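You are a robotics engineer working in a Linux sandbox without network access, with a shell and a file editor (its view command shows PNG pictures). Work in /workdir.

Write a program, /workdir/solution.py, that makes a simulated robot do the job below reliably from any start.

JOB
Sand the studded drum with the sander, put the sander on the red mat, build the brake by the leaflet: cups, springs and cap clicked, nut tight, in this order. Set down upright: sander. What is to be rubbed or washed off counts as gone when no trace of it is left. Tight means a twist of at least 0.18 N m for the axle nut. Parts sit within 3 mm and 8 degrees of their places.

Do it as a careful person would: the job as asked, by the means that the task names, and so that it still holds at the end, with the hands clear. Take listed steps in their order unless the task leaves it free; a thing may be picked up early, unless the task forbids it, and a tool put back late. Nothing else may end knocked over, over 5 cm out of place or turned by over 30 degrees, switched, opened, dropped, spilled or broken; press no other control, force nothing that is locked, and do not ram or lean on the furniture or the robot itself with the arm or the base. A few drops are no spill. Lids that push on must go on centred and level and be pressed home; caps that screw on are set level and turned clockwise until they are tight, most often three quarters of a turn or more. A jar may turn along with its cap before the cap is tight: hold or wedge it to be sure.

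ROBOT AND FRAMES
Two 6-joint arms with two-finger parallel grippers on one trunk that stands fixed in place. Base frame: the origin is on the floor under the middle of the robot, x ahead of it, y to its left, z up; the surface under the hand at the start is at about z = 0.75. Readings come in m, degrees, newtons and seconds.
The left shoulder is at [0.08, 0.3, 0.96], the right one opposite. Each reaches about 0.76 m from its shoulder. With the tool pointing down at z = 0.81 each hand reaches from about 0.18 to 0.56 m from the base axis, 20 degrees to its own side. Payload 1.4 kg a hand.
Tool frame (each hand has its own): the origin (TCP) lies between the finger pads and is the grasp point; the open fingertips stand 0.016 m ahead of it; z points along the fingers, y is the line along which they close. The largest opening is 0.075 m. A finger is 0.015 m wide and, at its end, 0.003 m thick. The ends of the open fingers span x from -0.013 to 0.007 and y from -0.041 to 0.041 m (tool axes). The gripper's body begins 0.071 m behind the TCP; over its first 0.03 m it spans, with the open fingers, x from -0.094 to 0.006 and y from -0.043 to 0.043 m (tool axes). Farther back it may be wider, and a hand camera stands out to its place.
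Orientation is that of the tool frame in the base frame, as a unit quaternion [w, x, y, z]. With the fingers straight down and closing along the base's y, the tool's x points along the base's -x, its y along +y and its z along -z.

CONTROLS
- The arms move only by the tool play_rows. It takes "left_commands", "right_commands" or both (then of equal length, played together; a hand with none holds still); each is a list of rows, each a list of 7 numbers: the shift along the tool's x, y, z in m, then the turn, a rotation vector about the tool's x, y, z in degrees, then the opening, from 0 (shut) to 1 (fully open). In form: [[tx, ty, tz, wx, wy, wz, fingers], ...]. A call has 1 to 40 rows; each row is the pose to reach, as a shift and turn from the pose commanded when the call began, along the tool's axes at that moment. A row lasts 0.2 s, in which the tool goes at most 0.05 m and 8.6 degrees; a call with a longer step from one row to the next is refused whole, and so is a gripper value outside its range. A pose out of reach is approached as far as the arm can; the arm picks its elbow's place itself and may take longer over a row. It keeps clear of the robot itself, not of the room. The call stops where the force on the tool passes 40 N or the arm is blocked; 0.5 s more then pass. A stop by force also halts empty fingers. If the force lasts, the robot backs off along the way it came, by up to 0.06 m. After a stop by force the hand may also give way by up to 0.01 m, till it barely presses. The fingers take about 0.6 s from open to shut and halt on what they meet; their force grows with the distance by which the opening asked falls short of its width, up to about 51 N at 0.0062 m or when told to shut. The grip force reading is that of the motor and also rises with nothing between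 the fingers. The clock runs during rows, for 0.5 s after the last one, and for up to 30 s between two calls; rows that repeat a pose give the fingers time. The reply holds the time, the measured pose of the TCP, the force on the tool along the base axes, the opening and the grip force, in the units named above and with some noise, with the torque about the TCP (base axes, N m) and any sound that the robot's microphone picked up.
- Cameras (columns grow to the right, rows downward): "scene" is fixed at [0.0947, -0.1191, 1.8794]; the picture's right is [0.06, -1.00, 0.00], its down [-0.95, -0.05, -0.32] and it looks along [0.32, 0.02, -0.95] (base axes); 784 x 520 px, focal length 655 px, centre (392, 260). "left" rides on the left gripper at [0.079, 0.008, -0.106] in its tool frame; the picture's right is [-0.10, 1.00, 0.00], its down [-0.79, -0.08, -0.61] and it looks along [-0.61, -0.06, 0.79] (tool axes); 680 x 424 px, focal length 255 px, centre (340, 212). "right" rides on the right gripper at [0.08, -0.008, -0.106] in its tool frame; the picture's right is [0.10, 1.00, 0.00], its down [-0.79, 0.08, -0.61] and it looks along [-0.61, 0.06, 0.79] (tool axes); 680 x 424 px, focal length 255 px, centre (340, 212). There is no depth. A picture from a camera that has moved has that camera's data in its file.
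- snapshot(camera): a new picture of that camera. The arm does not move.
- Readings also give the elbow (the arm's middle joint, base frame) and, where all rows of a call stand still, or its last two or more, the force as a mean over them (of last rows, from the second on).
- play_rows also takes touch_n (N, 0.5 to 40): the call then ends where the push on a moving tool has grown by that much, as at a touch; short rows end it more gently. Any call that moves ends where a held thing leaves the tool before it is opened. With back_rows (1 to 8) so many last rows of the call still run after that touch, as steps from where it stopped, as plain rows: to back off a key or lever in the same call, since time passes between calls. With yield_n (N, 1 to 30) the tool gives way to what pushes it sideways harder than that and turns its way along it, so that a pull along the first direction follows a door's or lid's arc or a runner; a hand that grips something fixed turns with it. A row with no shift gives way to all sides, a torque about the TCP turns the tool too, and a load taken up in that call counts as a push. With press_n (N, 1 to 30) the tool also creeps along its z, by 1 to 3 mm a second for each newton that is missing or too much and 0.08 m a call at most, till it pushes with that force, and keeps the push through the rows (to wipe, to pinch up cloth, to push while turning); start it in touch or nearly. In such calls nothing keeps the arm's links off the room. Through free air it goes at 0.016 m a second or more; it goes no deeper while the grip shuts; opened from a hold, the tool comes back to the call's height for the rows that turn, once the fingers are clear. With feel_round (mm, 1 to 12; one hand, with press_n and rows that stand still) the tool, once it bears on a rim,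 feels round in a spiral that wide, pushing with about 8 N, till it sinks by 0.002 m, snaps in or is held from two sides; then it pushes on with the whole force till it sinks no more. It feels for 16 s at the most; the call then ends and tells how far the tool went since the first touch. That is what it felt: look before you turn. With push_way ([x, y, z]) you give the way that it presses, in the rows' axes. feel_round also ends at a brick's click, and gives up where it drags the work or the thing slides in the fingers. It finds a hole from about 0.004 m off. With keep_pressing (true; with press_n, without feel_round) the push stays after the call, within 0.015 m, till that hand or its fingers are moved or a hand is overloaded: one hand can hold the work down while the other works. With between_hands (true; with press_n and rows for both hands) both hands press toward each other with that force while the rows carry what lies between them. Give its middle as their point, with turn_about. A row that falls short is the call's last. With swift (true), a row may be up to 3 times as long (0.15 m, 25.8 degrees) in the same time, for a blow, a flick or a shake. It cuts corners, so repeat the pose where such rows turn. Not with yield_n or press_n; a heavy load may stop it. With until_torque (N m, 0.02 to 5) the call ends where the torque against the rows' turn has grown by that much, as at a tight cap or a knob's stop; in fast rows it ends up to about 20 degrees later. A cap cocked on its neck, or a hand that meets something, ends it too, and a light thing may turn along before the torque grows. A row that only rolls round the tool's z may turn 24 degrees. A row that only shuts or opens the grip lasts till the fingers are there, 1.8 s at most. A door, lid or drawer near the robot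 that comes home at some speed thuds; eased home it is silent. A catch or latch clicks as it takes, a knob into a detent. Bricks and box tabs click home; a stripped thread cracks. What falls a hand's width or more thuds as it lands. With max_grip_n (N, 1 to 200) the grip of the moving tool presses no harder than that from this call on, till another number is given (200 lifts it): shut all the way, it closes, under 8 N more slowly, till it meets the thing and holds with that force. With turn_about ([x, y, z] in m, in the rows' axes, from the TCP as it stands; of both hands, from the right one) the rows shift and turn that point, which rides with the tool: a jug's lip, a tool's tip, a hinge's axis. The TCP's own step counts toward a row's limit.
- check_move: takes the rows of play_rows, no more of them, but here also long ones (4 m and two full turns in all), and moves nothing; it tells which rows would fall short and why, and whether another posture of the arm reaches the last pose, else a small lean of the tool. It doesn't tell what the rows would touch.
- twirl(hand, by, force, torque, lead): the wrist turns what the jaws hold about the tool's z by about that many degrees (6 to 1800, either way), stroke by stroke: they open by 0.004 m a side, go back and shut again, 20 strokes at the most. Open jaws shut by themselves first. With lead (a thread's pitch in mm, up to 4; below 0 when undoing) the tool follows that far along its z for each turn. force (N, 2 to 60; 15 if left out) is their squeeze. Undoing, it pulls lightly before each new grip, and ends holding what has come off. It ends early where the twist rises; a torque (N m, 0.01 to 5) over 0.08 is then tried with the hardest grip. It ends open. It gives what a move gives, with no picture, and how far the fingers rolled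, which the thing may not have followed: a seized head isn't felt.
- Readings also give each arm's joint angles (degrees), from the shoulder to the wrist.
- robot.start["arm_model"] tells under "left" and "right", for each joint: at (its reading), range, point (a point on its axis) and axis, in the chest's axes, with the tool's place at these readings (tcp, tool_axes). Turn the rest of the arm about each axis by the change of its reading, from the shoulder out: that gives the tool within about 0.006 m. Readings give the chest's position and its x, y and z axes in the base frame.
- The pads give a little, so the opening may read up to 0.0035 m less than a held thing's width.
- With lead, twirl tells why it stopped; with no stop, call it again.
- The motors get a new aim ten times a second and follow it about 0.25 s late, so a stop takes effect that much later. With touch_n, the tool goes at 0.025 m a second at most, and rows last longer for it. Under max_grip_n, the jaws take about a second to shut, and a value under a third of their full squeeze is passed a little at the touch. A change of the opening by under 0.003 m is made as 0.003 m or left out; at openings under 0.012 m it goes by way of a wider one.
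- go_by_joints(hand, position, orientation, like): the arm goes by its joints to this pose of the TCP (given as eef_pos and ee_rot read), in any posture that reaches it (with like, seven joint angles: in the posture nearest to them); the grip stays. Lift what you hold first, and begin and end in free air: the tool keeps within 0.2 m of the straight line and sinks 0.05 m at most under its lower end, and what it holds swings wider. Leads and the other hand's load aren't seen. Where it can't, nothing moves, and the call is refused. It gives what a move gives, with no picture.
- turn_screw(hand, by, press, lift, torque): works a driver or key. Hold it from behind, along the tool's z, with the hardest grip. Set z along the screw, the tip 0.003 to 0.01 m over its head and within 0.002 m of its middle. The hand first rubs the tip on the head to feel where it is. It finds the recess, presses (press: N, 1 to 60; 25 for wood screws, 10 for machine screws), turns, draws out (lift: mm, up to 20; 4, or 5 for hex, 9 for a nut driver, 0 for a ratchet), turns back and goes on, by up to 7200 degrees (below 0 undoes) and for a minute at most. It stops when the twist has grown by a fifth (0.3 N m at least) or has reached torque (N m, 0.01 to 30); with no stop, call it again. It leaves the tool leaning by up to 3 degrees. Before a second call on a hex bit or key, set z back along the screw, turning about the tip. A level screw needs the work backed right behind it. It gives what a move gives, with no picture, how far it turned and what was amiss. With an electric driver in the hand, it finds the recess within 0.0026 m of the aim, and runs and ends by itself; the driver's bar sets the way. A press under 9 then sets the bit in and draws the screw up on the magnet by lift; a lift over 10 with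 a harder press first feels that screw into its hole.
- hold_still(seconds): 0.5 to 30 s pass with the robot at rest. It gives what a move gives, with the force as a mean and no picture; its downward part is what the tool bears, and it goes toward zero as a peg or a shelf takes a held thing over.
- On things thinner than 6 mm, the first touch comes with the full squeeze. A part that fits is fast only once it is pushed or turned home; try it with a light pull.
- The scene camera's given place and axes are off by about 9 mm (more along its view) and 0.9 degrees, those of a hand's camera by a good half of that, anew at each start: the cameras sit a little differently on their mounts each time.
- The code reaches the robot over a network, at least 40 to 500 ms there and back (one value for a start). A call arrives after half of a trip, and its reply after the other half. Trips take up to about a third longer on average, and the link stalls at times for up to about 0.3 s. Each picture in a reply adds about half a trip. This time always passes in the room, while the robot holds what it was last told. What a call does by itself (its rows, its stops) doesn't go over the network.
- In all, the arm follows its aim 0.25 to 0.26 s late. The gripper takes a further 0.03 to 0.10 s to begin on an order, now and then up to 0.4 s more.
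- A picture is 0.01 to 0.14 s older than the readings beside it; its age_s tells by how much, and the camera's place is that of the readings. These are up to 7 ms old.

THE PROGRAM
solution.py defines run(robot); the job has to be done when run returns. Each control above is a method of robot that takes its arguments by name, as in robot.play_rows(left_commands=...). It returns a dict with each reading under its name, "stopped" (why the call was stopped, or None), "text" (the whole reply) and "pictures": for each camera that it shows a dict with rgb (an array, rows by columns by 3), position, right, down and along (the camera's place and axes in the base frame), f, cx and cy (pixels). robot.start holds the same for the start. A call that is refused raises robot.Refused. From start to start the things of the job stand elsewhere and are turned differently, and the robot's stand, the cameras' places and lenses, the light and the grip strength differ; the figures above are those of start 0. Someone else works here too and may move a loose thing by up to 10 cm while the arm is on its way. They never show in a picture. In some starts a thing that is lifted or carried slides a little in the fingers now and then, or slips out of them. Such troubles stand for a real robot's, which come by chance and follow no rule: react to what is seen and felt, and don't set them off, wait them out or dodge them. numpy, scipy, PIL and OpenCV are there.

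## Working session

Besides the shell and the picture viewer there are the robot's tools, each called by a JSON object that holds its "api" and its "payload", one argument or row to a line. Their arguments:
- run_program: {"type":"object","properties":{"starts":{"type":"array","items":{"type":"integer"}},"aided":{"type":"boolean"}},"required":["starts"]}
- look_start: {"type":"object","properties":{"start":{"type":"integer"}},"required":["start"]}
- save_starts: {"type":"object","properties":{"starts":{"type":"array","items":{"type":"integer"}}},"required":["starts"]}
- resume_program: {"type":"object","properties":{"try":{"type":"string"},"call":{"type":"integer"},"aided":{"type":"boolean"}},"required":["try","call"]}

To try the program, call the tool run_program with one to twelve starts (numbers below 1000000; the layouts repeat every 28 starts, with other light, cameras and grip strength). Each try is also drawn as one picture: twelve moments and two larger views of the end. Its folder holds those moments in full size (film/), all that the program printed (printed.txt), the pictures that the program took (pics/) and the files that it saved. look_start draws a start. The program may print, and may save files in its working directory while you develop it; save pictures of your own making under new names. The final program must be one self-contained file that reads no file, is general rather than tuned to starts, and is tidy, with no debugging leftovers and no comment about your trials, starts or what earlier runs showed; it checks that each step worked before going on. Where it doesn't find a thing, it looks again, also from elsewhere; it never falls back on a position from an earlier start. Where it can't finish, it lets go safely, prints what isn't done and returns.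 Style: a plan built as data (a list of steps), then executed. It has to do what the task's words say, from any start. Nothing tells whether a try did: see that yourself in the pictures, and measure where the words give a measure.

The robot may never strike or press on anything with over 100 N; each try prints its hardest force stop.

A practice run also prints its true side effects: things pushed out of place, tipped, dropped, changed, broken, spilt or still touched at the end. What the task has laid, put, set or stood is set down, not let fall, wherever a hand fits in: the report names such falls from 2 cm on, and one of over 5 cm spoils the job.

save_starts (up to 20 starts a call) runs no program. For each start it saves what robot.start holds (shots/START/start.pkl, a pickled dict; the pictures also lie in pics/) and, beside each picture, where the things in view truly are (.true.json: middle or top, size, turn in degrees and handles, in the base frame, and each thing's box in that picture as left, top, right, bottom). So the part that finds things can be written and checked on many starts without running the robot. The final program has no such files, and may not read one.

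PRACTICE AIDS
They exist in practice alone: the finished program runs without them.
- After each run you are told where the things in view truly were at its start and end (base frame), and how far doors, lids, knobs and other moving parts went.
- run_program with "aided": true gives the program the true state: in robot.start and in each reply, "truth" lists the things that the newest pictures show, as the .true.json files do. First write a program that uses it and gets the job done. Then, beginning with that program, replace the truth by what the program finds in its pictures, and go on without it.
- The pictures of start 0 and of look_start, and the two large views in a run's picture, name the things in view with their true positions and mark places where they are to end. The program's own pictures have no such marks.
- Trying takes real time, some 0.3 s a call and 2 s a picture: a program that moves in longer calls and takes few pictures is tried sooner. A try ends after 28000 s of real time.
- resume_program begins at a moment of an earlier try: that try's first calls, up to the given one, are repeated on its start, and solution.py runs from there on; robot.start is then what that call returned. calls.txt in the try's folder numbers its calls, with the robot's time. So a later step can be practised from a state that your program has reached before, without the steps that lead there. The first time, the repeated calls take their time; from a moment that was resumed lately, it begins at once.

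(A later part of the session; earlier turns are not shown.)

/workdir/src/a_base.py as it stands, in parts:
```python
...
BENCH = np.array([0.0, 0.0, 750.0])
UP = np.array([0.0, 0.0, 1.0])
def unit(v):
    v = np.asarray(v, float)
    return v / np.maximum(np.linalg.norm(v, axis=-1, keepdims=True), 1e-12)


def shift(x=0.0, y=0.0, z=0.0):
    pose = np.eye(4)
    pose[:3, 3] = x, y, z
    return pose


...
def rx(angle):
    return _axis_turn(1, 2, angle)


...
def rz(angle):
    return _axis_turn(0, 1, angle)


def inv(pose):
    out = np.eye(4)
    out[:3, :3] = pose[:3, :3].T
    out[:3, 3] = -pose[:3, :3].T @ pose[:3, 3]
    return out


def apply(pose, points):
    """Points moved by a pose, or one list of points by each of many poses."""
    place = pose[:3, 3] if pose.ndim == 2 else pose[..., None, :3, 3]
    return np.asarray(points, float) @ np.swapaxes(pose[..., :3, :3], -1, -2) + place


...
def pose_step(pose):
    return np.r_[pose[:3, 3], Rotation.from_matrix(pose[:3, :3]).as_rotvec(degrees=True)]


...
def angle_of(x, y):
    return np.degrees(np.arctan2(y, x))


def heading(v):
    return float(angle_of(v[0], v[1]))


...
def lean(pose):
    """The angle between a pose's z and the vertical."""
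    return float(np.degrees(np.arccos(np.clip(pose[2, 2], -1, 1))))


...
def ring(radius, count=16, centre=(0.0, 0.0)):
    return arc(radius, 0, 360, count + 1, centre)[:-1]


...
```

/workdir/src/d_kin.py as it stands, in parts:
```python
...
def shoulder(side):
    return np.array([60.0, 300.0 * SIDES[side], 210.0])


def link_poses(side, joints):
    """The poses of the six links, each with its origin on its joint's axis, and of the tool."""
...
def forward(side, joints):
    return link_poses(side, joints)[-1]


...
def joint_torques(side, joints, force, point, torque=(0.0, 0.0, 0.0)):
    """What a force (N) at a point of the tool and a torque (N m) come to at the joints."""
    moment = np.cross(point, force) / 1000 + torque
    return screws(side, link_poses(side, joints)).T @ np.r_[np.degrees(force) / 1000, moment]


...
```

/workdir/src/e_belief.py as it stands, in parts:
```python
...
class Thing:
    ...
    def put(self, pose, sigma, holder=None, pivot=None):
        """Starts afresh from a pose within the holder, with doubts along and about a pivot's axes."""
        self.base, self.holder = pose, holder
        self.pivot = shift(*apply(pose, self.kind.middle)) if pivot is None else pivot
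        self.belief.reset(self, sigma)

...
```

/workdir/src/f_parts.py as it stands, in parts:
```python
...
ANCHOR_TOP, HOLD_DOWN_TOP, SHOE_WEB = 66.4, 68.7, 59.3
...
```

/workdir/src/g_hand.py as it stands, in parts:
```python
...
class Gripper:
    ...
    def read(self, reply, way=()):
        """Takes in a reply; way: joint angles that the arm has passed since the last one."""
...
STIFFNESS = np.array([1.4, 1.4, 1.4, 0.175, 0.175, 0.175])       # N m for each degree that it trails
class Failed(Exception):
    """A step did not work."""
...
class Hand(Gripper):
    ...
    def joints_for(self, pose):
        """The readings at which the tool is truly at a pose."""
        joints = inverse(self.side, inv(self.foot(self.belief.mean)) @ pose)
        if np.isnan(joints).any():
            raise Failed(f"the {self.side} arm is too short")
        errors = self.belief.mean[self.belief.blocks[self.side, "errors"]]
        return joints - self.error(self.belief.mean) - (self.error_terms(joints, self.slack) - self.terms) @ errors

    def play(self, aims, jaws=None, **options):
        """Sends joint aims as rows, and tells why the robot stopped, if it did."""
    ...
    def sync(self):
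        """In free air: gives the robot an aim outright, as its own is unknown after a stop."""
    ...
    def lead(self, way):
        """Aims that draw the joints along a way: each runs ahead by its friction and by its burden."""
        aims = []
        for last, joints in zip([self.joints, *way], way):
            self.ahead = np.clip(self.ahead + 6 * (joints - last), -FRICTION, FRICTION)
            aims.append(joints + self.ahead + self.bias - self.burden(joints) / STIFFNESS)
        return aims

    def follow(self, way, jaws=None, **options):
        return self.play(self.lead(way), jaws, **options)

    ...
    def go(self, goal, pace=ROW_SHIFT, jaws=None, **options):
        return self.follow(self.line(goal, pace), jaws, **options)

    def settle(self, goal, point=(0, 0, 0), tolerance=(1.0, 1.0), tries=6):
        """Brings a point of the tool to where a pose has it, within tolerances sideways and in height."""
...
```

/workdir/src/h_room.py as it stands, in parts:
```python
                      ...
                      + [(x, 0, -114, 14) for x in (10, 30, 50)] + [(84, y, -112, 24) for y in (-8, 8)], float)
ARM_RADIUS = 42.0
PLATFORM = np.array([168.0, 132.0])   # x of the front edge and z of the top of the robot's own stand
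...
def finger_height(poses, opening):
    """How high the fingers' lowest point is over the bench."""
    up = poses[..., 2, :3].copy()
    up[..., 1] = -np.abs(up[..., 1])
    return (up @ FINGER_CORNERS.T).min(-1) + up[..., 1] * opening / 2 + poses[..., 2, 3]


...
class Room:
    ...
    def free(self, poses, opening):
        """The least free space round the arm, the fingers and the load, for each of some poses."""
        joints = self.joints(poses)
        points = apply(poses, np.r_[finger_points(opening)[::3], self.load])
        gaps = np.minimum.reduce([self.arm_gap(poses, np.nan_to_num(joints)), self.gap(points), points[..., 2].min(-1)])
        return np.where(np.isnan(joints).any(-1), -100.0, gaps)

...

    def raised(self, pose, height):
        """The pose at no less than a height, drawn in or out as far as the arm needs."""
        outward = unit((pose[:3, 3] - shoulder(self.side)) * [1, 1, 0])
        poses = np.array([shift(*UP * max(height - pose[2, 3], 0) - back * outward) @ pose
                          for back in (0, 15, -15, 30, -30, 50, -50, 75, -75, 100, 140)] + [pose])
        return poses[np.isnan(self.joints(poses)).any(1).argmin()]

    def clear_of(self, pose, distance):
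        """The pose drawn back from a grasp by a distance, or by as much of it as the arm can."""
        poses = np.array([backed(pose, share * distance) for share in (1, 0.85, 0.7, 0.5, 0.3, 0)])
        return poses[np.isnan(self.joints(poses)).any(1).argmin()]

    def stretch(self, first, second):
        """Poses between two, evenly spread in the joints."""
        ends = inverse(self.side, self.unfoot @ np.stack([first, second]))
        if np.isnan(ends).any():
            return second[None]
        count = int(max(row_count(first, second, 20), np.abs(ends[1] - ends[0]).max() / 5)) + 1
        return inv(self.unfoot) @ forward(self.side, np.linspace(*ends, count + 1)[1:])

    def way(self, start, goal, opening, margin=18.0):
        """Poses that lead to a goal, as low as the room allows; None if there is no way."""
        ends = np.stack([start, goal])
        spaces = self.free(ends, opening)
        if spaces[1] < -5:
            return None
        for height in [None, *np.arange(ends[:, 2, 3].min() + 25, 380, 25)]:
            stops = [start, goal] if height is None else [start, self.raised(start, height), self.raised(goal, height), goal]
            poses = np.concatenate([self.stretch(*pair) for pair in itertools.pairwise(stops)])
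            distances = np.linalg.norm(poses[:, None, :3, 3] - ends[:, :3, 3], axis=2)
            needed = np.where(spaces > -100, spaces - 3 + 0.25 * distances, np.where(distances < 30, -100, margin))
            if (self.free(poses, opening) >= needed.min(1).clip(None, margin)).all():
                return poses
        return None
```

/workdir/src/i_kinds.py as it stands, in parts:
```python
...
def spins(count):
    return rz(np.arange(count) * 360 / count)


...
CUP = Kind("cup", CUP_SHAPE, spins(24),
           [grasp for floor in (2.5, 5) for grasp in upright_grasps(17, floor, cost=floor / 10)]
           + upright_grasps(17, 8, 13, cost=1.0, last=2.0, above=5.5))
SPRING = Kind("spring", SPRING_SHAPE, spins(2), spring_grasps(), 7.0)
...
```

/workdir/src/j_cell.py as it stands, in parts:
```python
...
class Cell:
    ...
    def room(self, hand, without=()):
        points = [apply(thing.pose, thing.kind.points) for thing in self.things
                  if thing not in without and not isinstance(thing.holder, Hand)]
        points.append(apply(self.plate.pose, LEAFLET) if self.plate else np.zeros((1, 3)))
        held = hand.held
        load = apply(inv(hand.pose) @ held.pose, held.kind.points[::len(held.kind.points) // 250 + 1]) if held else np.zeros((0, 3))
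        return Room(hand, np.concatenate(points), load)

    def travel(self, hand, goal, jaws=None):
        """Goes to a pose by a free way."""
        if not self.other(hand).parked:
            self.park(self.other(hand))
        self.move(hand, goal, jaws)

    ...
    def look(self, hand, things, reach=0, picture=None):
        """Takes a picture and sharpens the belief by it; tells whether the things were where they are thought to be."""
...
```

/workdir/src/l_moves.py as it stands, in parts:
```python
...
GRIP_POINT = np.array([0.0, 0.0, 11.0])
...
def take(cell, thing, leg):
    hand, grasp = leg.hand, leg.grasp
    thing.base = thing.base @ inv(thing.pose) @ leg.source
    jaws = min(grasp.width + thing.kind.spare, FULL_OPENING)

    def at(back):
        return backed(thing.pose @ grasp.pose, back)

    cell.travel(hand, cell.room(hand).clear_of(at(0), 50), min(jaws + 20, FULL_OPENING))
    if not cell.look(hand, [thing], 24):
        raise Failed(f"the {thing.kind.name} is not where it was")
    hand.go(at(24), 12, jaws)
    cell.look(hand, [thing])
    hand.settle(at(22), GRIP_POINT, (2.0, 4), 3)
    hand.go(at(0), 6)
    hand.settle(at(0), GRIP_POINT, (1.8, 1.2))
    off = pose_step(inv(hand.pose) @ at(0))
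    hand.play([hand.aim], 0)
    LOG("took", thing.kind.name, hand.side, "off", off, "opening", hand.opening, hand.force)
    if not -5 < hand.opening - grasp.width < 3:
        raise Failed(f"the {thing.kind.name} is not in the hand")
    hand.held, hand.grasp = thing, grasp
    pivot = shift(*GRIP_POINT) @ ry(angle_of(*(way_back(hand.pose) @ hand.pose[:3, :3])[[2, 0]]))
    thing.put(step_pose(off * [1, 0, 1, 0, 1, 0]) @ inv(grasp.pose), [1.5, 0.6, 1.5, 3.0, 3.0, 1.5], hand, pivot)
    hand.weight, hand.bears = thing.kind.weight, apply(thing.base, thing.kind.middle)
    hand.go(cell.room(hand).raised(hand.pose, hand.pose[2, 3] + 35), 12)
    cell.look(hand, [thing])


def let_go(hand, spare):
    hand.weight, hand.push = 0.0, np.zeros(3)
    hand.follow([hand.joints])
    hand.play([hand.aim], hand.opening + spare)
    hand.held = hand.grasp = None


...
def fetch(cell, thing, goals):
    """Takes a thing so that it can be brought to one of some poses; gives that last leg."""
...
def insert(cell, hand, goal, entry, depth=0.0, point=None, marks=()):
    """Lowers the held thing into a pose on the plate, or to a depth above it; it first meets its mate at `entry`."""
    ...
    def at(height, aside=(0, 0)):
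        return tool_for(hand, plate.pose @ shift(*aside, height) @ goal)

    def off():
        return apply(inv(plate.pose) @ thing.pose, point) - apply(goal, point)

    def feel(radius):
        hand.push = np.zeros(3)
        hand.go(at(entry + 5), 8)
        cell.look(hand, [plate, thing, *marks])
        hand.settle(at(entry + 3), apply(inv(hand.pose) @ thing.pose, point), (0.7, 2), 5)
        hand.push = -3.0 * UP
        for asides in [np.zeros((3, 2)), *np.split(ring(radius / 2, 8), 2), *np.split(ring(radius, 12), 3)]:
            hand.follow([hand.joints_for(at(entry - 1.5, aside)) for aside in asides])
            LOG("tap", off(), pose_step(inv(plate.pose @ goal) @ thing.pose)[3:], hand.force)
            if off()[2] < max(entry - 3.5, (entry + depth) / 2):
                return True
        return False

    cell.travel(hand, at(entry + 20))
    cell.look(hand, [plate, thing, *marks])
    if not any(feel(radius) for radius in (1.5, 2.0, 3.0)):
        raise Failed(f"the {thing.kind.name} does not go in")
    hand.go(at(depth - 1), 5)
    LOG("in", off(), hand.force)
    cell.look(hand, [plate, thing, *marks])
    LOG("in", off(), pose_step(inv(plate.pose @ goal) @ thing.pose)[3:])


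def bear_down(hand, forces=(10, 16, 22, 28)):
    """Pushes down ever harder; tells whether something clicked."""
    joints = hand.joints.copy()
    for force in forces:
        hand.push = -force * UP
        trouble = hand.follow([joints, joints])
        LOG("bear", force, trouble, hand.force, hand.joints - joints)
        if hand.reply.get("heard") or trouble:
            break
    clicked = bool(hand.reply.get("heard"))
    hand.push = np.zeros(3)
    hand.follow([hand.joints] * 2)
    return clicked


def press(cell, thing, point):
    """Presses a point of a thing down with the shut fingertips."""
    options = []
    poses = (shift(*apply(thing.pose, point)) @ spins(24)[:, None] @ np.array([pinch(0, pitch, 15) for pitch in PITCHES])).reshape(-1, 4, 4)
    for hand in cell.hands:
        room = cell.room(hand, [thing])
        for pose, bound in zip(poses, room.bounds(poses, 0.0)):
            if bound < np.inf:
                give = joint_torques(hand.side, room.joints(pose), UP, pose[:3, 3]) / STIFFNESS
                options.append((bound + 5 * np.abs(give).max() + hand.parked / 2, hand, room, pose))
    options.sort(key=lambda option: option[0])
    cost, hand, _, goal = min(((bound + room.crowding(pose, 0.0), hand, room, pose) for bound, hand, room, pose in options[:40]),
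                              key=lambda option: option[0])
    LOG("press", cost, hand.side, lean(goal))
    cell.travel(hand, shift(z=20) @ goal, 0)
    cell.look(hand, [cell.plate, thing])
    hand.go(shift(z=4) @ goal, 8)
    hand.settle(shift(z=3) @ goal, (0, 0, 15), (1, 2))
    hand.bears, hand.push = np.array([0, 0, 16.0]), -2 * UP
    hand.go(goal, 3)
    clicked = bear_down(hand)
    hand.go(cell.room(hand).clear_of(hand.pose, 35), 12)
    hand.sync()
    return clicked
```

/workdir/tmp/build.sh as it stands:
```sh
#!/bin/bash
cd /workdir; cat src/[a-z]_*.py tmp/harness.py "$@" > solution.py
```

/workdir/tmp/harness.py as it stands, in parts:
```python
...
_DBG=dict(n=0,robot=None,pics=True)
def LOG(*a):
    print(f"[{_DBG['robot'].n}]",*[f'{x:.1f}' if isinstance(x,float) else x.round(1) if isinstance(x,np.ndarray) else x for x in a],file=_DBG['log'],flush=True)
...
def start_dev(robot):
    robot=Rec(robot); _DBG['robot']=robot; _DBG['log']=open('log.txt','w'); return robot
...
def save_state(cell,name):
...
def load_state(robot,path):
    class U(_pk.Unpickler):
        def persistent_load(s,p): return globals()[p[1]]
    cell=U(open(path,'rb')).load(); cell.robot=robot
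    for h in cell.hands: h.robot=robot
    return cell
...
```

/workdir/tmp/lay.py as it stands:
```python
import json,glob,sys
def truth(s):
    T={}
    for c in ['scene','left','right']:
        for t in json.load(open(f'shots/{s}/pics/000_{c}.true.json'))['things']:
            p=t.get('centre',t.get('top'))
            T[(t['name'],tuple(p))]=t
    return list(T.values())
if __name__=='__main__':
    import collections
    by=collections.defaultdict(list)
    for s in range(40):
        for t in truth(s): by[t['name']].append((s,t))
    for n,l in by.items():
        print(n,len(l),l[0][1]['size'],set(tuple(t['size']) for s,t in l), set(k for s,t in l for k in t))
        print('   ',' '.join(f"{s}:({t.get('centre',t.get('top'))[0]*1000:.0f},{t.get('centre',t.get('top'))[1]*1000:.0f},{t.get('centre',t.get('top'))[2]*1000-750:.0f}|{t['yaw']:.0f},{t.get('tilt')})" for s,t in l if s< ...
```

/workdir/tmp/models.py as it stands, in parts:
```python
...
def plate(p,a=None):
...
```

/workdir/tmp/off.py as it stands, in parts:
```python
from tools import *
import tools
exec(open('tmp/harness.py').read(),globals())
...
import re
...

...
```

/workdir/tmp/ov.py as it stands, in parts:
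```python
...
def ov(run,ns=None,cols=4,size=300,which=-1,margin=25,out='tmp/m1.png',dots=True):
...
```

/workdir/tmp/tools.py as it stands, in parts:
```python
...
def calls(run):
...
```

```bash
cd /workdir && export OMP_NUM_THREADS=1 && cat > tmp/ed.py <<'EOF'
def sub(f,a,b):
    f='/workdir/'+f; s=open(f).read(); assert a in s,(f,a); open(f,'w').write(s.replace(a,b))
def cut(f,a,b,new):
    f='/workdir/'+f; s=open(f).read(); i=s.index(a); j=s.index(b,i+1) if b else len(s); open(f,'w').write(s[:i]+new+s[j:])
EOF
PYTHONPATH=tmp python - <<'EOF'
from ed import *
cut('src/l_moves.py','    def feel(radius)','    hand.go(at(depth - 1), 5)','''    cell.travel(hand, at(entry + 20))
    cell.look(hand, [plate, thing, *marks])
    asides = np.mgrid[-5:5.1:0.5, -5:5.1:0.5].reshape(2, -1).T
    sight = unit(apply(inv(plate.pose) @ hand.eye, [0, 0, 0])[:2] - apply(goal, point)[:2])
    chances = np.exp(-0.5 * (np.square(asides).sum(1) / 1.1 ** 2 - (asides @ sight) ** 2 * (1 / 1.1 ** 2 - 1 / 2.0 ** 2)))
    for attempt in range(24):
        aside = asides[chances.argmax()]
        hand.push = np.zeros(3)
        hand.go(at(entry + 5, aside), 8)
        if attempt % 4 == 0:
            cell.look(hand, [plate, thing, *marks])
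        hand.settle(at(entry + 3.5, aside), apply(inv(hand.pose) @ thing.pose, point), (0.8, 2.5), 4)
        hand.push = -3.0 * UP
        hand.follow([hand.joints_for(at(entry + height, aside)) for height in (0, -2, -2)])
        LOG("tap", aside, off(), pose_step(inv(plate.pose @ goal) @ thing.pose)[3:], hand.force)
        if off()[2] < max(entry - 3.5, (entry + depth) / 2):
            break
        chances *= 1 - 0.7 * np.exp(-np.square(asides - off()[:2]).sum(1) / 1.2)
    else:
        raise Failed(f"the {thing.kind.name} does not go in")
''')
cut('src/l_moves.py','def bear_down','def press(','''def stiff_way(side, joints, point, most=24.0):
    """The way to push down on a point: leaning towards the line from the wrist, which would give way otherwise."""
    line = point - link_poses(side, joints)[3][:3, 3]
    slant = np.radians(min(angle_of(-line[2], np.hypot(*line[:2])), most))
    return unit(line * [1, 1, 0]) * np.sin(slant) - UP * np.cos(slant)


def bear_down(hand, forces=(8, 14, 20, 25, 30, 35, 39)):
    """Pushes down ever harder; tells whether something clicked."""
    joints = hand.joints.copy()
    way = stiff_way(hand.side, joints, apply(forward(hand.side, joints), hand.bears))
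    for force in forces:
        hand.push = force * way
        trouble = hand.follow([joints, joints])
        LOG("bear", force, (trouble or "")[:60], hand.force, hand.joints - joints)
        if hand.reply.get("heard") or trouble:
            break
    clicked = hand.reply.get("heard") == "snap"
    hand.push = np.zeros(3)
    hand.follow([hand.joints] * 2)
    return clicked


''')
sub('src/l_moves.py','give = joint_torques(hand.side, room.joints(pose), UP, pose[:3, 3]) / STIFFNESS','''joints = room.joints(pose)
                give = joint_torques(hand.side, joints, stiff_way(hand.side, joints, pose[:3, 3], 12), pose[:3, 3]) / STIFFNESS''')
cut('src/h_room.py','    def raised(','    def clear_of','''    def raised(self, pose, height, opening=None):
        """The pose at no less than a height, moved aside as far as the arm and, given an opening, the room need."""
        asides = np.r_[[[0, 0]], *(ring(radius, 8) for radius in (15, 35, 60, 100, 140))]
        outward = rz(heading(pose[:3, 3] - shoulder(self.side)))
        poses = np.repeat(pose[None], len(asides), 0)
        poses[:, :3, 3] += apply(outward, np.c_[asides, np.full(len(asides), max(height - pose[2, 3], 0))])
        costs = np.linalg.norm(asides, axis=1) + np.where(np.isnan(self.joints(poses)).any(1), np.inf, 0)
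        near = np.argsort(costs, kind="stable")[:17]
        if opening is not None and costs[near[0]] < np.inf:
            costs[near] -= 4 * self.free(poses[near], opening)
        return poses[near[costs[near].argmin()]] if costs[near[0]] < np.inf else pose

''')
cut('src/h_room.py','    def way(',None,'''    def way(self, start, goal, opening):
        """Poses that lead to a goal, as low as the room allows; None if there is no way."""
        ends = np.stack([start, goal])
        spaces = self.free(ends, opening)
        if spaces[1] < -5:
            return None
        best, least = None, -15.0
        for height in [None, *np.arange(ends[:, 2, 3].min() + 25, 380, 25)]:
            stops = [start, goal] if height is None else [start, *(self.raised(end, height, opening) for end in ends), goal]
            poses = np.concatenate([self.stretch(*pair) for pair in itertools.pairwise(stops)])
            distances = np.linalg.norm(poses[:, None, :3, 3] - ends[:, :3, 3], axis=2)
            needed = np.where(spaces > -100, spaces - 3 + 0.25 * distances, np.where(distances < 30, -100, WAY_MARGIN))
            gaps = self.free(poses, opening)
            spare = (gaps - needed.min(1).clip(None, WAY_MARGIN)).min()
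            if spare >= 0:
                return poses
            if spare > least + 1 and gaps.min() > min(spaces.min() - 2, 3):
                best, least = poses, spare
        return best
''')
sub('src/h_room.py','ARM_RADIUS = 42.0','ARM_RADIUS, WAY_MARGIN = 42.0, 18.0')
sub('src/l_moves.py','cell.room(hand).raised(hand.pose, hand.pose[2, 3] + 35)','cell.room(hand).raised(hand.pose, hand.pose[2, 3] + 35)')
EOF
cat > tmp/fitp.py <<'EOF'
Z=SHOE_WEB; R24=spins(24)
def fit_part(cell,K,goals,entry,pt=None,click=None,marks=()):
    P=cell.plate; th=min((t for t in cell.things if t.kind is K and t.holder is not P),key=lambda t:(t.holder is None,t.pose[0,3]))
    leg=fetch(cell,th,P.pose@np.array(goals)); h=leg.hand; goal=inv(P.pose)@leg.target; above=leg.grasp.above
    LOG('grasp',pose_step(leg.grasp.pose),lean(h.pose)); save_state(cell,K.name+' held')
    insert(cell,h,goal,entry,above,pt,marks); done=click is None
    if not done and not above: done=bear_down(h)
    pose=inv(P.pose)@th.pose; let_go(h,5); th.put(goal,[1,1,1,1,1,1],P)
    h.go(cell.room(h).clear_of(h.pose,40),12); h.sync(); cell.look(h,[P,th]); LOG('end',pose_step(inv(P.pose@goal)@th.pose))
    if not done: press(cell,th,click)
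    save_state(cell,K.name); return th
def resume(robot,run,n):
    robot=start_dev(robot); _DBG['n']=n; return load_state(robot,glob.glob(f'/workdir/runs/{run}*/state_{n}.pkl')[0])
import glob
EOF
cat > tmp/run9.py <<'EOF'
def run(robot):
    cell=resume(robot,'024',284)
    try:
        for s in (1,-1): fit_part(cell,SPRING,[shift(s*37,0,Z+7.8)@rz(a) for a in (90,-90)],7,(0,0,-13),click=(0,0,4.8))
        press(cell,min((t for t in cell.things if t.kind is CUP),key=lambda t:t.pose[1,3]),(0,0,12)); save_state(cell,'cup')
    except Exception: LOG(_tb.format_exc()[-700:])
EOF
sed -i 's#tmp/harness.py "#tmp/harness.py tmp/fitp.py "#' tmp/build.sh; tmp/build.sh tmp/run9.py
cat > tmp/lg.sh <<'EOF'
#!/bin/bash
# lg.sh [run] [n lines]: log without looks
cd /workdir; R=${1:--}; [ "$R" = "-" ] && R=$(ls runs | tail -1); grep -v -E '   T |\] look .* $' runs/$R*/log.txt | cut -c1-${3:-170} | tail -${2:-60}
EOF
chmod +x tmp/lg.sh
```

```text
(no output)
```

{"api": "resume_program", "payload": {
  "try": "runs/024_start24",
  "call": 284,
  "aided": true
}}

```text
start 24: the program ran to its end; ended at 457 s after 48 calls; force stops 0; side effects: none; picture: runs/026_start24/film.png
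truly, at the start (base frame, m): sander middle [0.343, -0.138, 0.768], turned -103.0 degrees; studded drum middle [0.55, -0.166, 0.798], turned 51.0 degrees; red mat top [0.36, -0.27, 0.755], turned -90.0 degrees; wheel cylinder middle [0.366, 0.378, 0.763], turned 72.0 degrees; relined shoe middle [0.484, 0.415, 0.764], turned 77.0 degrees; wheel bearing middle [0.345, 0.108, 0.756], turned -36.0 degrees; relined shoe middle [0.422, 0.275, 0.764], turned -97.0 degrees; wheel bearing middle [0.406, 0.184, 0.756], turned 49.0 degrees; spacer tube middle [0.425, 0.061, 0.772], turned -174.0 degrees; axle washer middle [0.365, 0.035, 0.763], turned -90.0 degrees; hold-down cup middle [0.533, 0.488, 0.756], turned -8.0 degrees; hold-down cup middle [0.375, 0.44, 0.756], turned -128.0 degrees; return spring middle [0.653, 0.217, 0.754], turned -140.0 degrees; return spring middle [0.625, 0.376, 0.754], turned -17.0 degrees; axle nut middle [0.384, -0.025, 0.756], turned -144.0 degrees; dust cap middle [0.639, 0.47, 0.765], turned 4.0 degrees
truly, at the end (base frame, m): sander middle [0.343, -0.138, 0.768], turned -103.0 degrees; studded drum middle [0.55, -0.166, 0.798], turned 51.0 degrees; red mat top [0.36, -0.27, 0.755], turned -90.0 degrees; wheel cylinder middle [0.601, 0.07, 0.809], turned -89.0 degrees; relined shoe middle [0.545, 0.109, 0.809], turned 90.0 degrees; wheel bearing middle [0.345, 0.108, 0.756], turned -36.0 degrees; relined shoe middle [0.545, 0.031, 0.809], turned -90.0 degrees; wheel bearing middle [0.407, 0.184, 0.756], turned 50.0 degrees; spacer tube middle [0.425, 0.061, 0.772], turned -174.0 degrees; axle washer middle [0.365, 0.035, 0.763], turned -90.0 degrees; hold-down cup middle [0.545, 0.126, 0.817], turned -120.0 degrees; hold-down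 cup middle [0.545, 0.014, 0.818], turned -151.0 degrees; return spring middle [0.664, 0.206, 0.754], turned -136.0 degrees; return spring middle [0.582, 0.07, 0.811], turned 90.0 degrees; axle nut middle [0.384, -0.025, 0.756], turned -144.0 degrees; dust cap middle [0.639, 0.47, 0.765], turned 4.0 degrees
```

```bash
cd /workdir && tmp/lg.sh
```

```text
[0] route spring 2.2 1 r0@[398 186  51]:0.0 r0@[581  71  67]:2.2
[0] grasp [-28.2   5.8  10.5 -12.8 134.3 -34.3] 130.2
[0] saved spring held 284
[7] tap [0. 0.] [-1.4 -1.6  1.8] [ 0.2  0.4 -0.2] [-0.8 -2.   3.5]
[8] in [-1.8 -0.5 -0.4] [-8.  -6.   5.6]
[9] in [-1.8 -0.7  0.2] [ 0.4 -0.4  0.2]
[10] bear 8  [-3.9 -3.9  7.3] [-0.   0.   0.1 -0.2 -0.  -0. ]
[11] bear 14  [-5.4 -4.7 11.5] [ 0.   0.2 -0.1  0.4  0.2 -0.3]
[12] bear 20  [-3.8 -4.6 15.4] [ 0.   0.4  0.3 -0.2  0.3 -0.1]
[13] bear 25 stopped in row 2 (right hand): the arm was blocked (hand on  [-2.4 -1.3  1.4] [-0.2 -0.1  0.8 -1.9 -0.7 -0.5]
[19] end [ 0.4  2.1  0.2 -0.2  0.4 -0.2]
[19] press 3.7 left 126.0
[31] bear 8  [-0.4 -0.1  5.2] [ 1.   0.2 -0.1  0.1  0.2 -0.3]
[32] bear 14  [-1.5  0.8  8. ] [ 1.   0.4  0.  -0.9  0.5  0.2]
[33] bear 20  [-1.1  2.2 12.8] [ 1.4  0.7 -0.1 -0.4  0.7 -0.4]
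[34] bear 25  [ 0.1  3.2 17.5] [ 1.5  0.7  0.3 -0.7  0.8  1.1]
[35] bear 30  [-2.9  4.9 20.8] [ 1.4  1.1 -0.1 -0.   0.7  0.9]
[36] bear 35  [-2.8  7.2 25.6] [1.4 1.3 0.1 0.5 0.9 0.6]
[37] bear 39  [-1.   7.1 28. ] [1.5 1.8 0.2 0.3 1.  0.7]
[39] saved spring 323
[39] route spring 7.5 183 l334@[651 220   5]:3.6 l334@[342 102  17]:0.3 l541@[342 102  17]:1.5 l541@[507  71  66]:0.4
[48] took spring left off [ 0.4 -1.3  0.3  0.1 -0.5  0.1] opening 0.0 [-3.3  0.2  0.7]
[48] ost recent call last):
  File "solution.py", line 1608, in run
    for s in (1,-1): fit_part(cell,SPRING,[shift(s*37,0,Z+7.8)@rz(a) for a in (90,-90)],7,(0,0,-13),click=(0,0,4.8))
                     ~~~~~~~~^^^^^^^^^^^^^^^^^^^^^^^^^^^^^^^^^^^^^^^^^^^^^^^^^^^^^^^^^^^^^^^^^^^^^^^^^^^^^^^^^^^^^^^
  File "solution.py", line 1594, in fit_part
    leg=fetch(cell,th,P.pose@np.array(goals)); h=leg.hand; goal=inv(P.pose)@leg.target; above=leg.grasp.above
  File "solution.py", line 1410, in fetch
    take(cell, thing, leg)
    ~~~~^^^^^^^^^^^^^^^^^^
  File "solution.py", line 1368, in take
    raise Failed(f"the {thing.kind.name} is not in the hand")
<run_path>.Failed: the spring is not in the hand
```

```bash
cd /workdir && grep -A1 -E '^\[(9|19|22|23|24|41|42|43|44|45)\] look' runs/026_start24/log.txt | cut -c1-150; python - <<'EOF'
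import sys; sys.path.insert(0,'tmp')
from ov import *
C=calls('026_start24'); n=0
for name,kw,r in C:
    if name in('overlay','start'): continue
    n+=1
    if n in (12,13,14,30,31,37,38) : print(n,r.get('heard'),[(t['centre'],t['yaw'],t['tilt']) for t in r['truth'] if 'spring' in t['name'] and t['centre'][2]>.8], r['text'][-260:].replace('\n',' | ') if n==13 else '')
ov('026_start24',None,cols=4,size=280)
EOF
```

```text
[9] look r plate:0.60/277 spring:0.78/35 f0.52 s3.5 
[9]    T ('return', [580, 69, 63], 90.0, 1)
--
[19] look r plate:0.58/344 spring:0.82/116 f0.67 s4.2 
[19]    T ('return', [579, 70, 63], 90.0, 0)
--
[22] look l plate:0.65/216 spring:0.80/107 f0.64 s3.7 
[22]    T ('return', [579, 70, 63], 90.0, 0)
--
[41] look l spring:0.81/155 f0.83 s1.1 
[41]    T ('return', [653, 217, 4], -140.0, 72)
[43] look l spring:0.80/148 f0.83 s2.1 
[43]    T ('return', [653, 217, 4], -140.0, 72)
12 None [([0.58, 0.068, 0.813], 90.0, 1)] 
13 None [([0.582, 0.07, 0.814], 90.0, 2)] of: [180.0, -50.0] | chest position: [-0.0001, 0.0, 0.9599] | chest axes: [[1.0, 0.0, 0.0], [0.0, 1.0, 0.0], [0.0, 0.0, 1.0]] | stops so far: 2 | stopped in row 2 (right hand): the arm was blocked (hand on something outside); the commanded pose is now the measured one
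14 None [([0.582, 0.07, 0.815], 90.0, 2)] 
30 None [([0.579, 0.07, 0.813], 90.0, 0)] 
31 None [([0.579, 0.07, 0.813], 90.0, 0)] 
37 None [([0.582, 0.07, 0.811], 90.0, 35)] 
38 None [([0.582, 0.07, 0.811], 90.0, 35)] 
```

View /workdir/tmp/m1.png

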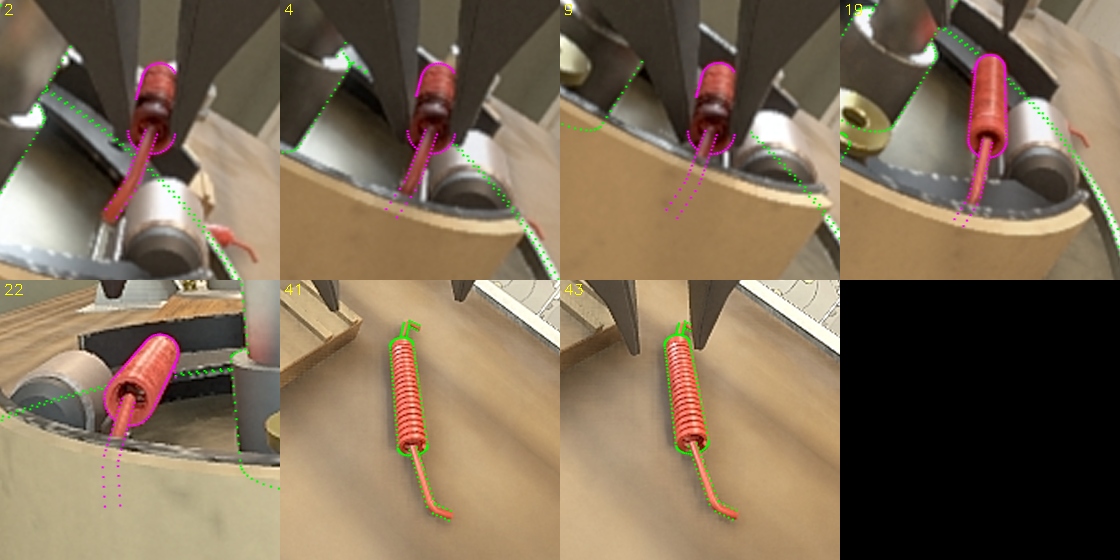

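```bash
cd /workdir && export OMP_NUM_THREADS=1 && PYTHONPATH=tmp python - <<'EOF'
from ed import *
sub('src/l_moves.py','''    off = pose_step(inv(hand.pose) @ at(0))
    hand.play([hand.aim], 0)
''','''    if finger_height(at(0), jaws) < 2:
        hand.bears, hand.push = GRIP_POINT, -3 * UP
        hand.follow([hand.joints_for(shift(z=-2) @ at(0))] * 2)
    hand.play([hand.aim], 0)
    off, hand.push = pose_step(inv(hand.pose) @ at(0)), np.zeros(3)
''')
sub('src/l_moves.py','most=24.0','most=36.0')
from off import *
g=SPRING.grasps[334]; print(pose_step(g.pose),g.cost, angle_of(g.pose[1,1],g.pose[2,1]), lean(rx(72)@g.pose))
EOF
cat > tmp/run9.py <<'EOF'
def run(robot):
    cell=resume(robot,'024',284)
    try:
        for s in (1,-1): fit_part(cell,SPRING,[shift(s*37,0,Z+7.8)@rz(a) for a in (90,-90)],7,(0,0,-13),click=(0,0,4.8))
        press(cell,min((t for t in cell.things if t.kind is CUP),key=lambda t:t.pose[1,3]),(0,0,12)); save_state(cell,'cup')
    except Exception: LOG(_tb.format_exc()[-700:])
EOF
sed -i 's/    if not done: press(cell,th,click)/    if not done and K is not SPRING: press(cell,th,click)/' tmp/fitp.py; tmp/build.sh tmp/run9.py
```

```text
Traceback (most recent call last):
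  File "<stdin>", line 11, in <module>
  File "/workdir/tmp/off.py", line 1, in <module>
    from tools import *
  File "/workdir/tmp/tools.py", line 2, in <module>
    import numpy as np,cv2
ModuleNotFoundError: No module named 'cv2'
```

{"api": "resume_program", "payload": {
  "try": "runs/024_start24",
  "call": 284,
  "aided": true
}}

```text
start 24: the program ran to its end; ended at 509 s after 88 calls; force stops 0; side effects: none; picture: runs/027_start24/film.png
truly, at the start (base frame, m): sander middle [0.343, -0.138, 0.768], turned -103.0 degrees; studded drum middle [0.55, -0.166, 0.798], turned 51.0 degrees; red mat top [0.36, -0.27, 0.755], turned -90.0 degrees; wheel cylinder middle [0.366, 0.378, 0.763], turned 72.0 degrees; relined shoe middle [0.484, 0.415, 0.764], turned 77.0 degrees; wheel bearing middle [0.345, 0.108, 0.756], turned -36.0 degrees; relined shoe middle [0.422, 0.275, 0.764], turned -97.0 degrees; wheel bearing middle [0.406, 0.184, 0.756], turned 49.0 degrees; spacer tube middle [0.425, 0.061, 0.772], turned -174.0 degrees; axle washer middle [0.365, 0.035, 0.763], turned -90.0 degrees; hold-down cup middle [0.533, 0.488, 0.756], turned -8.0 degrees; hold-down cup middle [0.375, 0.44, 0.756], turned -128.0 degrees; return spring middle [0.653, 0.217, 0.754], turned -140.0 degrees; return spring middle [0.625, 0.376, 0.754], turned -17.0 degrees; axle nut middle [0.384, -0.025, 0.756], turned -144.0 degrees; dust cap middle [0.639, 0.47, 0.765], turned 4.0 degrees
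truly, at the end (base frame, m): sander middle [0.343, -0.138, 0.768], turned -103.0 degrees; studded drum middle [0.55, -0.166, 0.798], turned 51.0 degrees; red mat top [0.36, -0.27, 0.755], turned -90.0 degrees; wheel cylinder middle [0.601, 0.07, 0.809], turned -89.0 degrees; relined shoe middle [0.544, 0.11, 0.809], turned 90.0 degrees; wheel bearing middle [0.346, 0.111, 0.756], turned -35.0 degrees; relined shoe middle [0.544, 0.031, 0.809], turned -91.0 degrees; wheel bearing middle [0.407, 0.184, 0.756], turned 50.0 degrees; spacer tube middle [0.425, 0.061, 0.772], turned -174.0 degrees; axle washer middle [0.365, 0.035, 0.763], turned -90.0 degrees; hold-down cup middle [0.545, 0.126, 0.817], turned -120.0 degrees; hold-down cup middle [0.545, 0.014, 0.818], turned -148.0 degrees; return spring middle [0.508, 0.07, 0.812], turned 90.0 degrees; return spring middle [0.582, 0.07, 0.813], turned 90.0 degrees; axle nut middle [0.384, -0.025, 0.756], turned -144.0 degrees; dust cap middle [0.639, 0.47, 0.765], turned 4.0 degrees
```

```bash
cd /workdir && tmp/lg.sh
```

```text
[0] route spring 2.2 1 r0@[398 186  51]:0.0 r0@[581  71  67]:2.2
[0] grasp [-28.2   5.8  10.5 -12.8 134.3 -34.3] 130.2
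[0] saved spring held 284
[9] tap [0. 0.] [-1.  -2.2 -0.1] [ 0.2  0.5 -0.3] [-0.7 -0.1  4.9]
[10] in [-0.5 -2.  -0.5] [-7.9 -3.9  5.1]
[11] in [-0.9 -1.4  0.4] [ 0.1 -0.4 -0.1]
[12] bear 8  [-4.5 -4.1  6.9] [ 0.   0.3 -0.2 -0.5 -0.7 -0.1]
[13] bear 14  [-1.9 -1.4  7.8] [ 0.2  0.2  0.  -0.6 -0.5 -0.2]
[14] bear 20  [-4.6 -4.  10.5] [ 0.2  0.4  0.7 -2.  -0.6 -0. ]
[15] bear 25  [-8.7 -7.7 13.9] [ 0.2  0.5  0.6 -1.8 -0.5  0.1]
[16] bear 30  [-10.1 -10.5  17.2] [ 0.3  0.7  0.5 -1.4 -0.4 -0.1]
[17] bear 35  [-11.3 -11.8  21.6] [ 0.2  0.9  0.3 -1.3 -0.7 -0.1]
[18] bear 39  [-12.4 -13.9  23. ] [ 0.2  1.1  0.3 -1.1 -0.7 -0.1]
[23] end [ 0.2 -0.3  0.6 -0.1  0.8  0.3]
[23] saved spring 307
[23] route spring 7.5 185 l334@[651 220   5]:3.6 l334@[342 102  17]:0.3 l541@[342 102  17]:1.5 l541@[507  71  66]:0.4
[31] took spring left off [ 0.6 -0.1 -1.8 -0.3  0.4  0.1] opening 9.0 [-3.6  0.8  4.6]
[33] route spring 4.8 160 l0@[651 219  36]:0.0 l0@[342 102  17]:1.1 l541@[342 102  17]:1.5 l541@[507  71  66]:0.4
[37] down [ 0.1 -0.4  2.4] [-4.3  1.2  6.7]
[41] route spring 2.5 28 l551@[345 103  17]:2.0 l551@[507  71  66]:0.4
[50] took spring left off [ 0.8 -0.7  0.1  0.   0.2  0.1] opening 8.3 [ 0.7  0.2 -0.2]
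[52] route spring 0.4 1 l0@[347 104  53]:0.0 l0@[507  71  66]:0.4
[52] grasp [ -5.2  -7.8  13.3  10.3 147.1  39.8] 139.3
[52] saved spring held 336
[58] tap [0. 0.] [-1.5  1.8  2.1] [-0.3  0.6 -0. ] [0.3 0.1 4.5]
[59] in [-1.1  1.1  1.7] [-1.9  0.2  5.8]
[60] in [-0.8  1.2  2. ] [-0.2  0.1 -0. ]
[61] bear 8  [-3.6  3.5  7.9] [ 0.1  0.1 -0.  -0.2  0.1  0.2]
[62] bear 14  [-4.5  2.5 10.2] [-0.2  0.1  0.1 -0.3  0.1 -0.2]
[63] bear 20  [-6.5  5.  12.4] [ 0.1  0.2  0.1 -0.5  0.2 -0.2]
[64] bear 25  [-8.9  4.2 13.9] [-0.1  0.3 -0.2  0.   0.2 -0.1]
[65] HEARD snap
[65] bear 30  [-9.3  6.4 19. ] [ 0.2  0.4  0.1 -0.3  0.4 -0. ]
[70] end [-0.1 -0.9 -0.1 -0.1 -0.1 -0. ]
[70] saved spring 354
[70] press 2.0 left 152.0
[79] bear 8  [-1.   0.7  9.2] [ 0.2  0.   0.4 -0.4  0.3 -0. ]
[80] bear 14  [-3.1  0.1 10.8] [-0.2 -0.1  0.8 -0.8  0.1  0. ]
[81] bear 20  [-2.8  2.7 16.8] [ 0.2  0.6 -0.1  0.1  0.2 -0.1]
[82] bear 25  [-2.9  1.3 20.1] [-0.2  0.5  0.3 -0.2  0.3  0.1]
[83] bear 30  [-5.   2.7 23.4] [ 0.2  0.7  0.1 -0.1  0.4  0. ]
[84] bear 35  [-6.3  3.1 27. ] [-0.1  1.1  0.4 -0.3  0.3 -0.2]
[85] bear 39 stopped in row 2 (left hand): the arm was blocked (hand on s [-0.9 -0.4  0.7] [ 0.1 -0.3  0.6 -0.4  0.5 -0.2]
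[88] saved cup 372
```

```bash
cd /workdir && python - <<'EOF'
import sys; sys.path.insert(0,'tmp')
from ov import *
C=calls('027_start24'); n=0
for name,kw,r in C:
    if name in('overlay','start'): continue
    n+=1
    if n in (11,14,18,19,60,64,65,66,78,79,83,84) : print(n,r.get('heard'),[(t['name'][:6],(np.array(t['centre'])*1000-BENCH).round(1).tolist(),t['yaw'],t['tilt']) for t in r['truth'] if 'centre' in t and t['centre'][2]>.8 and t['name'][:4] in('hold','retu')])
print([t for t in r['truth'] if 'cup' in t['name']][0])
ov('027_start24',[23,70,72,73,74],cols=3,size=400,margin=35,dots=False)
EOF
grep -E '^\[7[0-9]\] (look|   T)' runs/027_start24/log.txt; ls runs/027_start24/ runs/027_start24/film | head -40 | tr '\n' ' '
```

```text
11 None [('hold-d', [545.0, 126.0, 67.0], -120.0, 0), ('hold-d', [545.0, 14.0, 68.0], -151.0, 0), ('return', [581.0, 68.0, 63.0], 89.0, 1)]
14 None [('hold-d', [545.0, 126.0, 67.0], -120.0, 0), ('hold-d', [545.0, 14.0, 68.0], -151.0, 0), ('return', [582.0, 70.0, 63.0], 90.0, 2)]
18 None [('hold-d', [545.0, 126.0, 67.0], -120.0, 0), ('hold-d', [545.0, 14.0, 68.0], -151.0, 0), ('return', [582.0, 70.0, 63.0], 90.0, 2)]
19 None [('hold-d', [545.0, 126.0, 67.0], -120.0, 0), ('hold-d', [545.0, 14.0, 68.0], -151.0, 0), ('return', [583.0, 70.0, 63.0], 90.0, 2)]
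60 None [('hold-d', [545.0, 126.0, 67.0], -120.0, 0), ('hold-d', [545.0, 14.0, 68.0], -151.0, 0), ('return', [508.0, 70.0, 63.0], 90.0, 0), ('return', [582.0, 70.0, 63.0], 90.0, 0)]
64 None [('hold-d', [545.0, 126.0, 67.0], -120.0, 0), ('hold-d', [545.0, 14.0, 68.0], -151.0, 0), ('return', [509.0, 70.0, 63.0], 90.0, 0), ('return', [582.0, 70.0, 63.0], 90.0, 0)]
65 snap [('hold-d', [545.0, 126.0, 67.0], -120.0, 0), ('hold-d', [545.0, 14.0, 68.0], -151.0, 0), ('return', [508.0, 70.0, 62.0], 90.0, 0), ('return', [582.0, 70.0, 63.0], 90.0, 0)]
66 None [('hold-d', [545.0, 126.0, 67.0], -120.0, 0), ('hold-d', [545.0, 14.0, 68.0], -151.0, 0), ('return', [508.0, 70.0, 62.0], 90.0, 0), ('return', [582.0, 70.0, 63.0], 90.0, 0)]
78 None [('hold-d', [545.0, 126.0, 67.0], -120.0, 0), ('hold-d', [545.0, 14.0, 68.0], -151.0, 1), ('return', [508.0, 70.0, 62.0], 90.0, 0), ('return', [582.0, 70.0, 63.0], 90.0, 0)]
79 None [('hold-d', [545.0, 126.0, 67.0], -120.0, 0), ('hold-d', [545.0, 14.0, 68.0], -151.0, 1), ('return', [508.0, 70.0, 62.0], 90.0, 0), ('return', [582.0, 70.0, 63.0], 90.0, 0)]
83 None [('hold-d', [545.0, 126.0, 67.0], -120.0, 0), ('hold-d', [545.0, 14.0, 68.0], -151.0, 6), ('return', [508.0, 70.0, 62.0], 90.0, 0), ('return', [582.0, 70.0, 63.0], 90.0, 0)]
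84 None [('hold-d', [545.0, 126.0, 67.0], -120.0, 0), ('hold-d', [545.0, 14.0, 67.0], -151.0, 5), ('return', [508.0, 70.0, 62.0], 90.0, 0), ('return', [582.0, 70.0, 63.0], 90.0, 0)]
{'name': 'hold-down cup', 'centre': [0.545, 0.126, 0.817], 'size': [0.017, 0.017, 0.012], 'yaw': -120.0, 'tilt': 0, 'foot_top_z': [0.811, 0.823]}
[70] look l plate:0.61/388 spring:0.82/135 f0.81 s2.2 
[70]    T ('return', [508, 70, 62], 90.0, 0)
[72] look l plate:0.60/251 cup:0.82/116 f0.65 s3.7 
[72]    T ('hold-d', [545, 14, 68], -151.0, 0)
runs/027_start24/: calls.pkl calls.txt film film.png log.txt pics printed.txt solution.py state_284.pkl state_307.pkl state_336.pkl state_354.pkl state_372.pkl  runs/027_start24/film: 00_385s.png 01_406s.png 02_406s.png 03_433s.png 04_433s.png 05_458s.png 06_458s.png 07_482s.png 08_482s.png 09_508s.png 10_508s.png 11_509s.png 
```

View /workdir/tmp/m1.png

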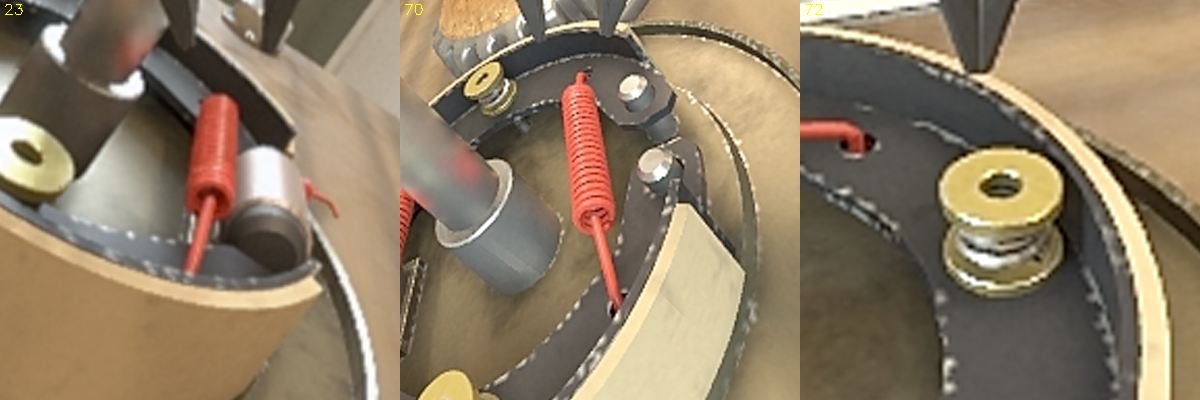

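```bash
cd /workdir && export OMP_NUM_THREADS=1 && cat > tmp/e <<'EOF'
#!/bin/bash
cd /workdir; export OMP_NUM_THREADS=1; (echo "import sys; sys.path.insert(0,'/workdir/tmp')"; echo "from ed import *"; cat) | python -
EOF
chmod +x tmp/e; tmp/e <<'EOF'
cut('src/l_moves.py','def bear_down','def press(','''def bear_down(hand, forces=(14, 20, 26, 32, 38)):
    """Pushes down and lets up, ever harder; tells whether something clicked."""
    joints = hand.joints.copy()
    way = stiff_way(hand.side, joints, apply(forward(hand.side, joints), hand.bears))
    for force in forces:
        aims = []
        for strength in (4, force, force, force, force, 2):
            hand.push = strength * way
            aims += hand.lead([joints])
        trouble = hand.play(aims)
        LOG("bear", force, (trouble or "")[:60], hand.force, hand.joints - joints, aims[1] - joints)
        if hand.reply.get("heard") or trouble:
            break
    clicked = hand.reply.get("heard") == "snap"
    hand.push = np.zeros(3)
    hand.follow([hand.joints] * 2)
    return clicked


''')
sub('src/l_moves.py','most=36.0','most=8.0')
sub('src/l_moves.py','pose[:3, 3], 12)','pose[:3, 3])')
EOF
cat > tmp/run9.py <<'EOF'
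def run(robot):
    cell=resume(robot,'024',284)
    try:
        for s in (1,): fit_part(cell,SPRING,[shift(s*37,0,Z+7.8)@rz(a) for a in (90,-90)],7,(0,0,-13),click=(0,0,4.8))
        press(cell,min((t for t in cell.things if t.kind is CUP),key=lambda t:t.pose[1,3]),(0,0,12)); save_state(cell,'cup')
    except Exception: LOG(_tb.format_exc()[-700:])
EOF
tmp/build.sh tmp/run9.py
```

```text
(no output)
```

{"api": "resume_program", "payload": {
  "try": "runs/024_start24",
  "call": 284,
  "aided": true
}}

```text
start 24: the program ran to its end; ended at 434 s after 31 calls; force stops 0; side effects: none; picture: runs/028_start24/film.png
truly, at the start (base frame, m): sander middle [0.343, -0.138, 0.768], turned -103.0 degrees; studded drum middle [0.55, -0.166, 0.798], turned 51.0 degrees; red mat top [0.36, -0.27, 0.755], turned -90.0 degrees; wheel cylinder middle [0.366, 0.378, 0.763], turned 72.0 degrees; relined shoe middle [0.484, 0.415, 0.764], turned 77.0 degrees; wheel bearing middle [0.345, 0.108, 0.756], turned -36.0 degrees; relined shoe middle [0.422, 0.275, 0.764], turned -97.0 degrees; wheel bearing middle [0.406, 0.184, 0.756], turned 49.0 degrees; spacer tube middle [0.425, 0.061, 0.772], turned -174.0 degrees; axle washer middle [0.365, 0.035, 0.763], turned -90.0 degrees; hold-down cup middle [0.533, 0.488, 0.756], turned -8.0 degrees; hold-down cup middle [0.375, 0.44, 0.756], turned -128.0 degrees; return spring middle [0.653, 0.217, 0.754], turned -140.0 degrees; return spring middle [0.625, 0.376, 0.754], turned -17.0 degrees; axle nut middle [0.384, -0.025, 0.756], turned -144.0 degrees; dust cap middle [0.639, 0.47, 0.765], turned 4.0 degrees
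truly, at the end (base frame, m): sander middle [0.343, -0.138, 0.768], turned -103.0 degrees; studded drum middle [0.55, -0.166, 0.798], turned 51.0 degrees; red mat top [0.36, -0.27, 0.755], turned -90.0 degrees; wheel cylinder middle [0.601, 0.07, 0.809], turned -89.0 degrees; relined shoe middle [0.545, 0.109, 0.809], turned 90.0 degrees; wheel bearing middle [0.345, 0.108, 0.756], turned -36.0 degrees; relined shoe middle [0.544, 0.031, 0.809], turned -90.0 degrees; wheel bearing middle [0.407, 0.184, 0.756], turned 50.0 degrees; spacer tube middle [0.425, 0.061, 0.772], turned -174.0 degrees; hold-down cup middle [0.545, 0.126, 0.817], turned -120.0 degrees; hold-down cup middle [0.545, 0.014, 0.818], turned -149.0 degrees; return spring middle [0.582, 0.07, 0.813], turned 87.0 degrees; dust cap middle [0.639, 0.47, 0.765], turned 4.0 degrees; brake leaflet middle [0.834, 0.068, 0.883], turned -96.0 degrees
```

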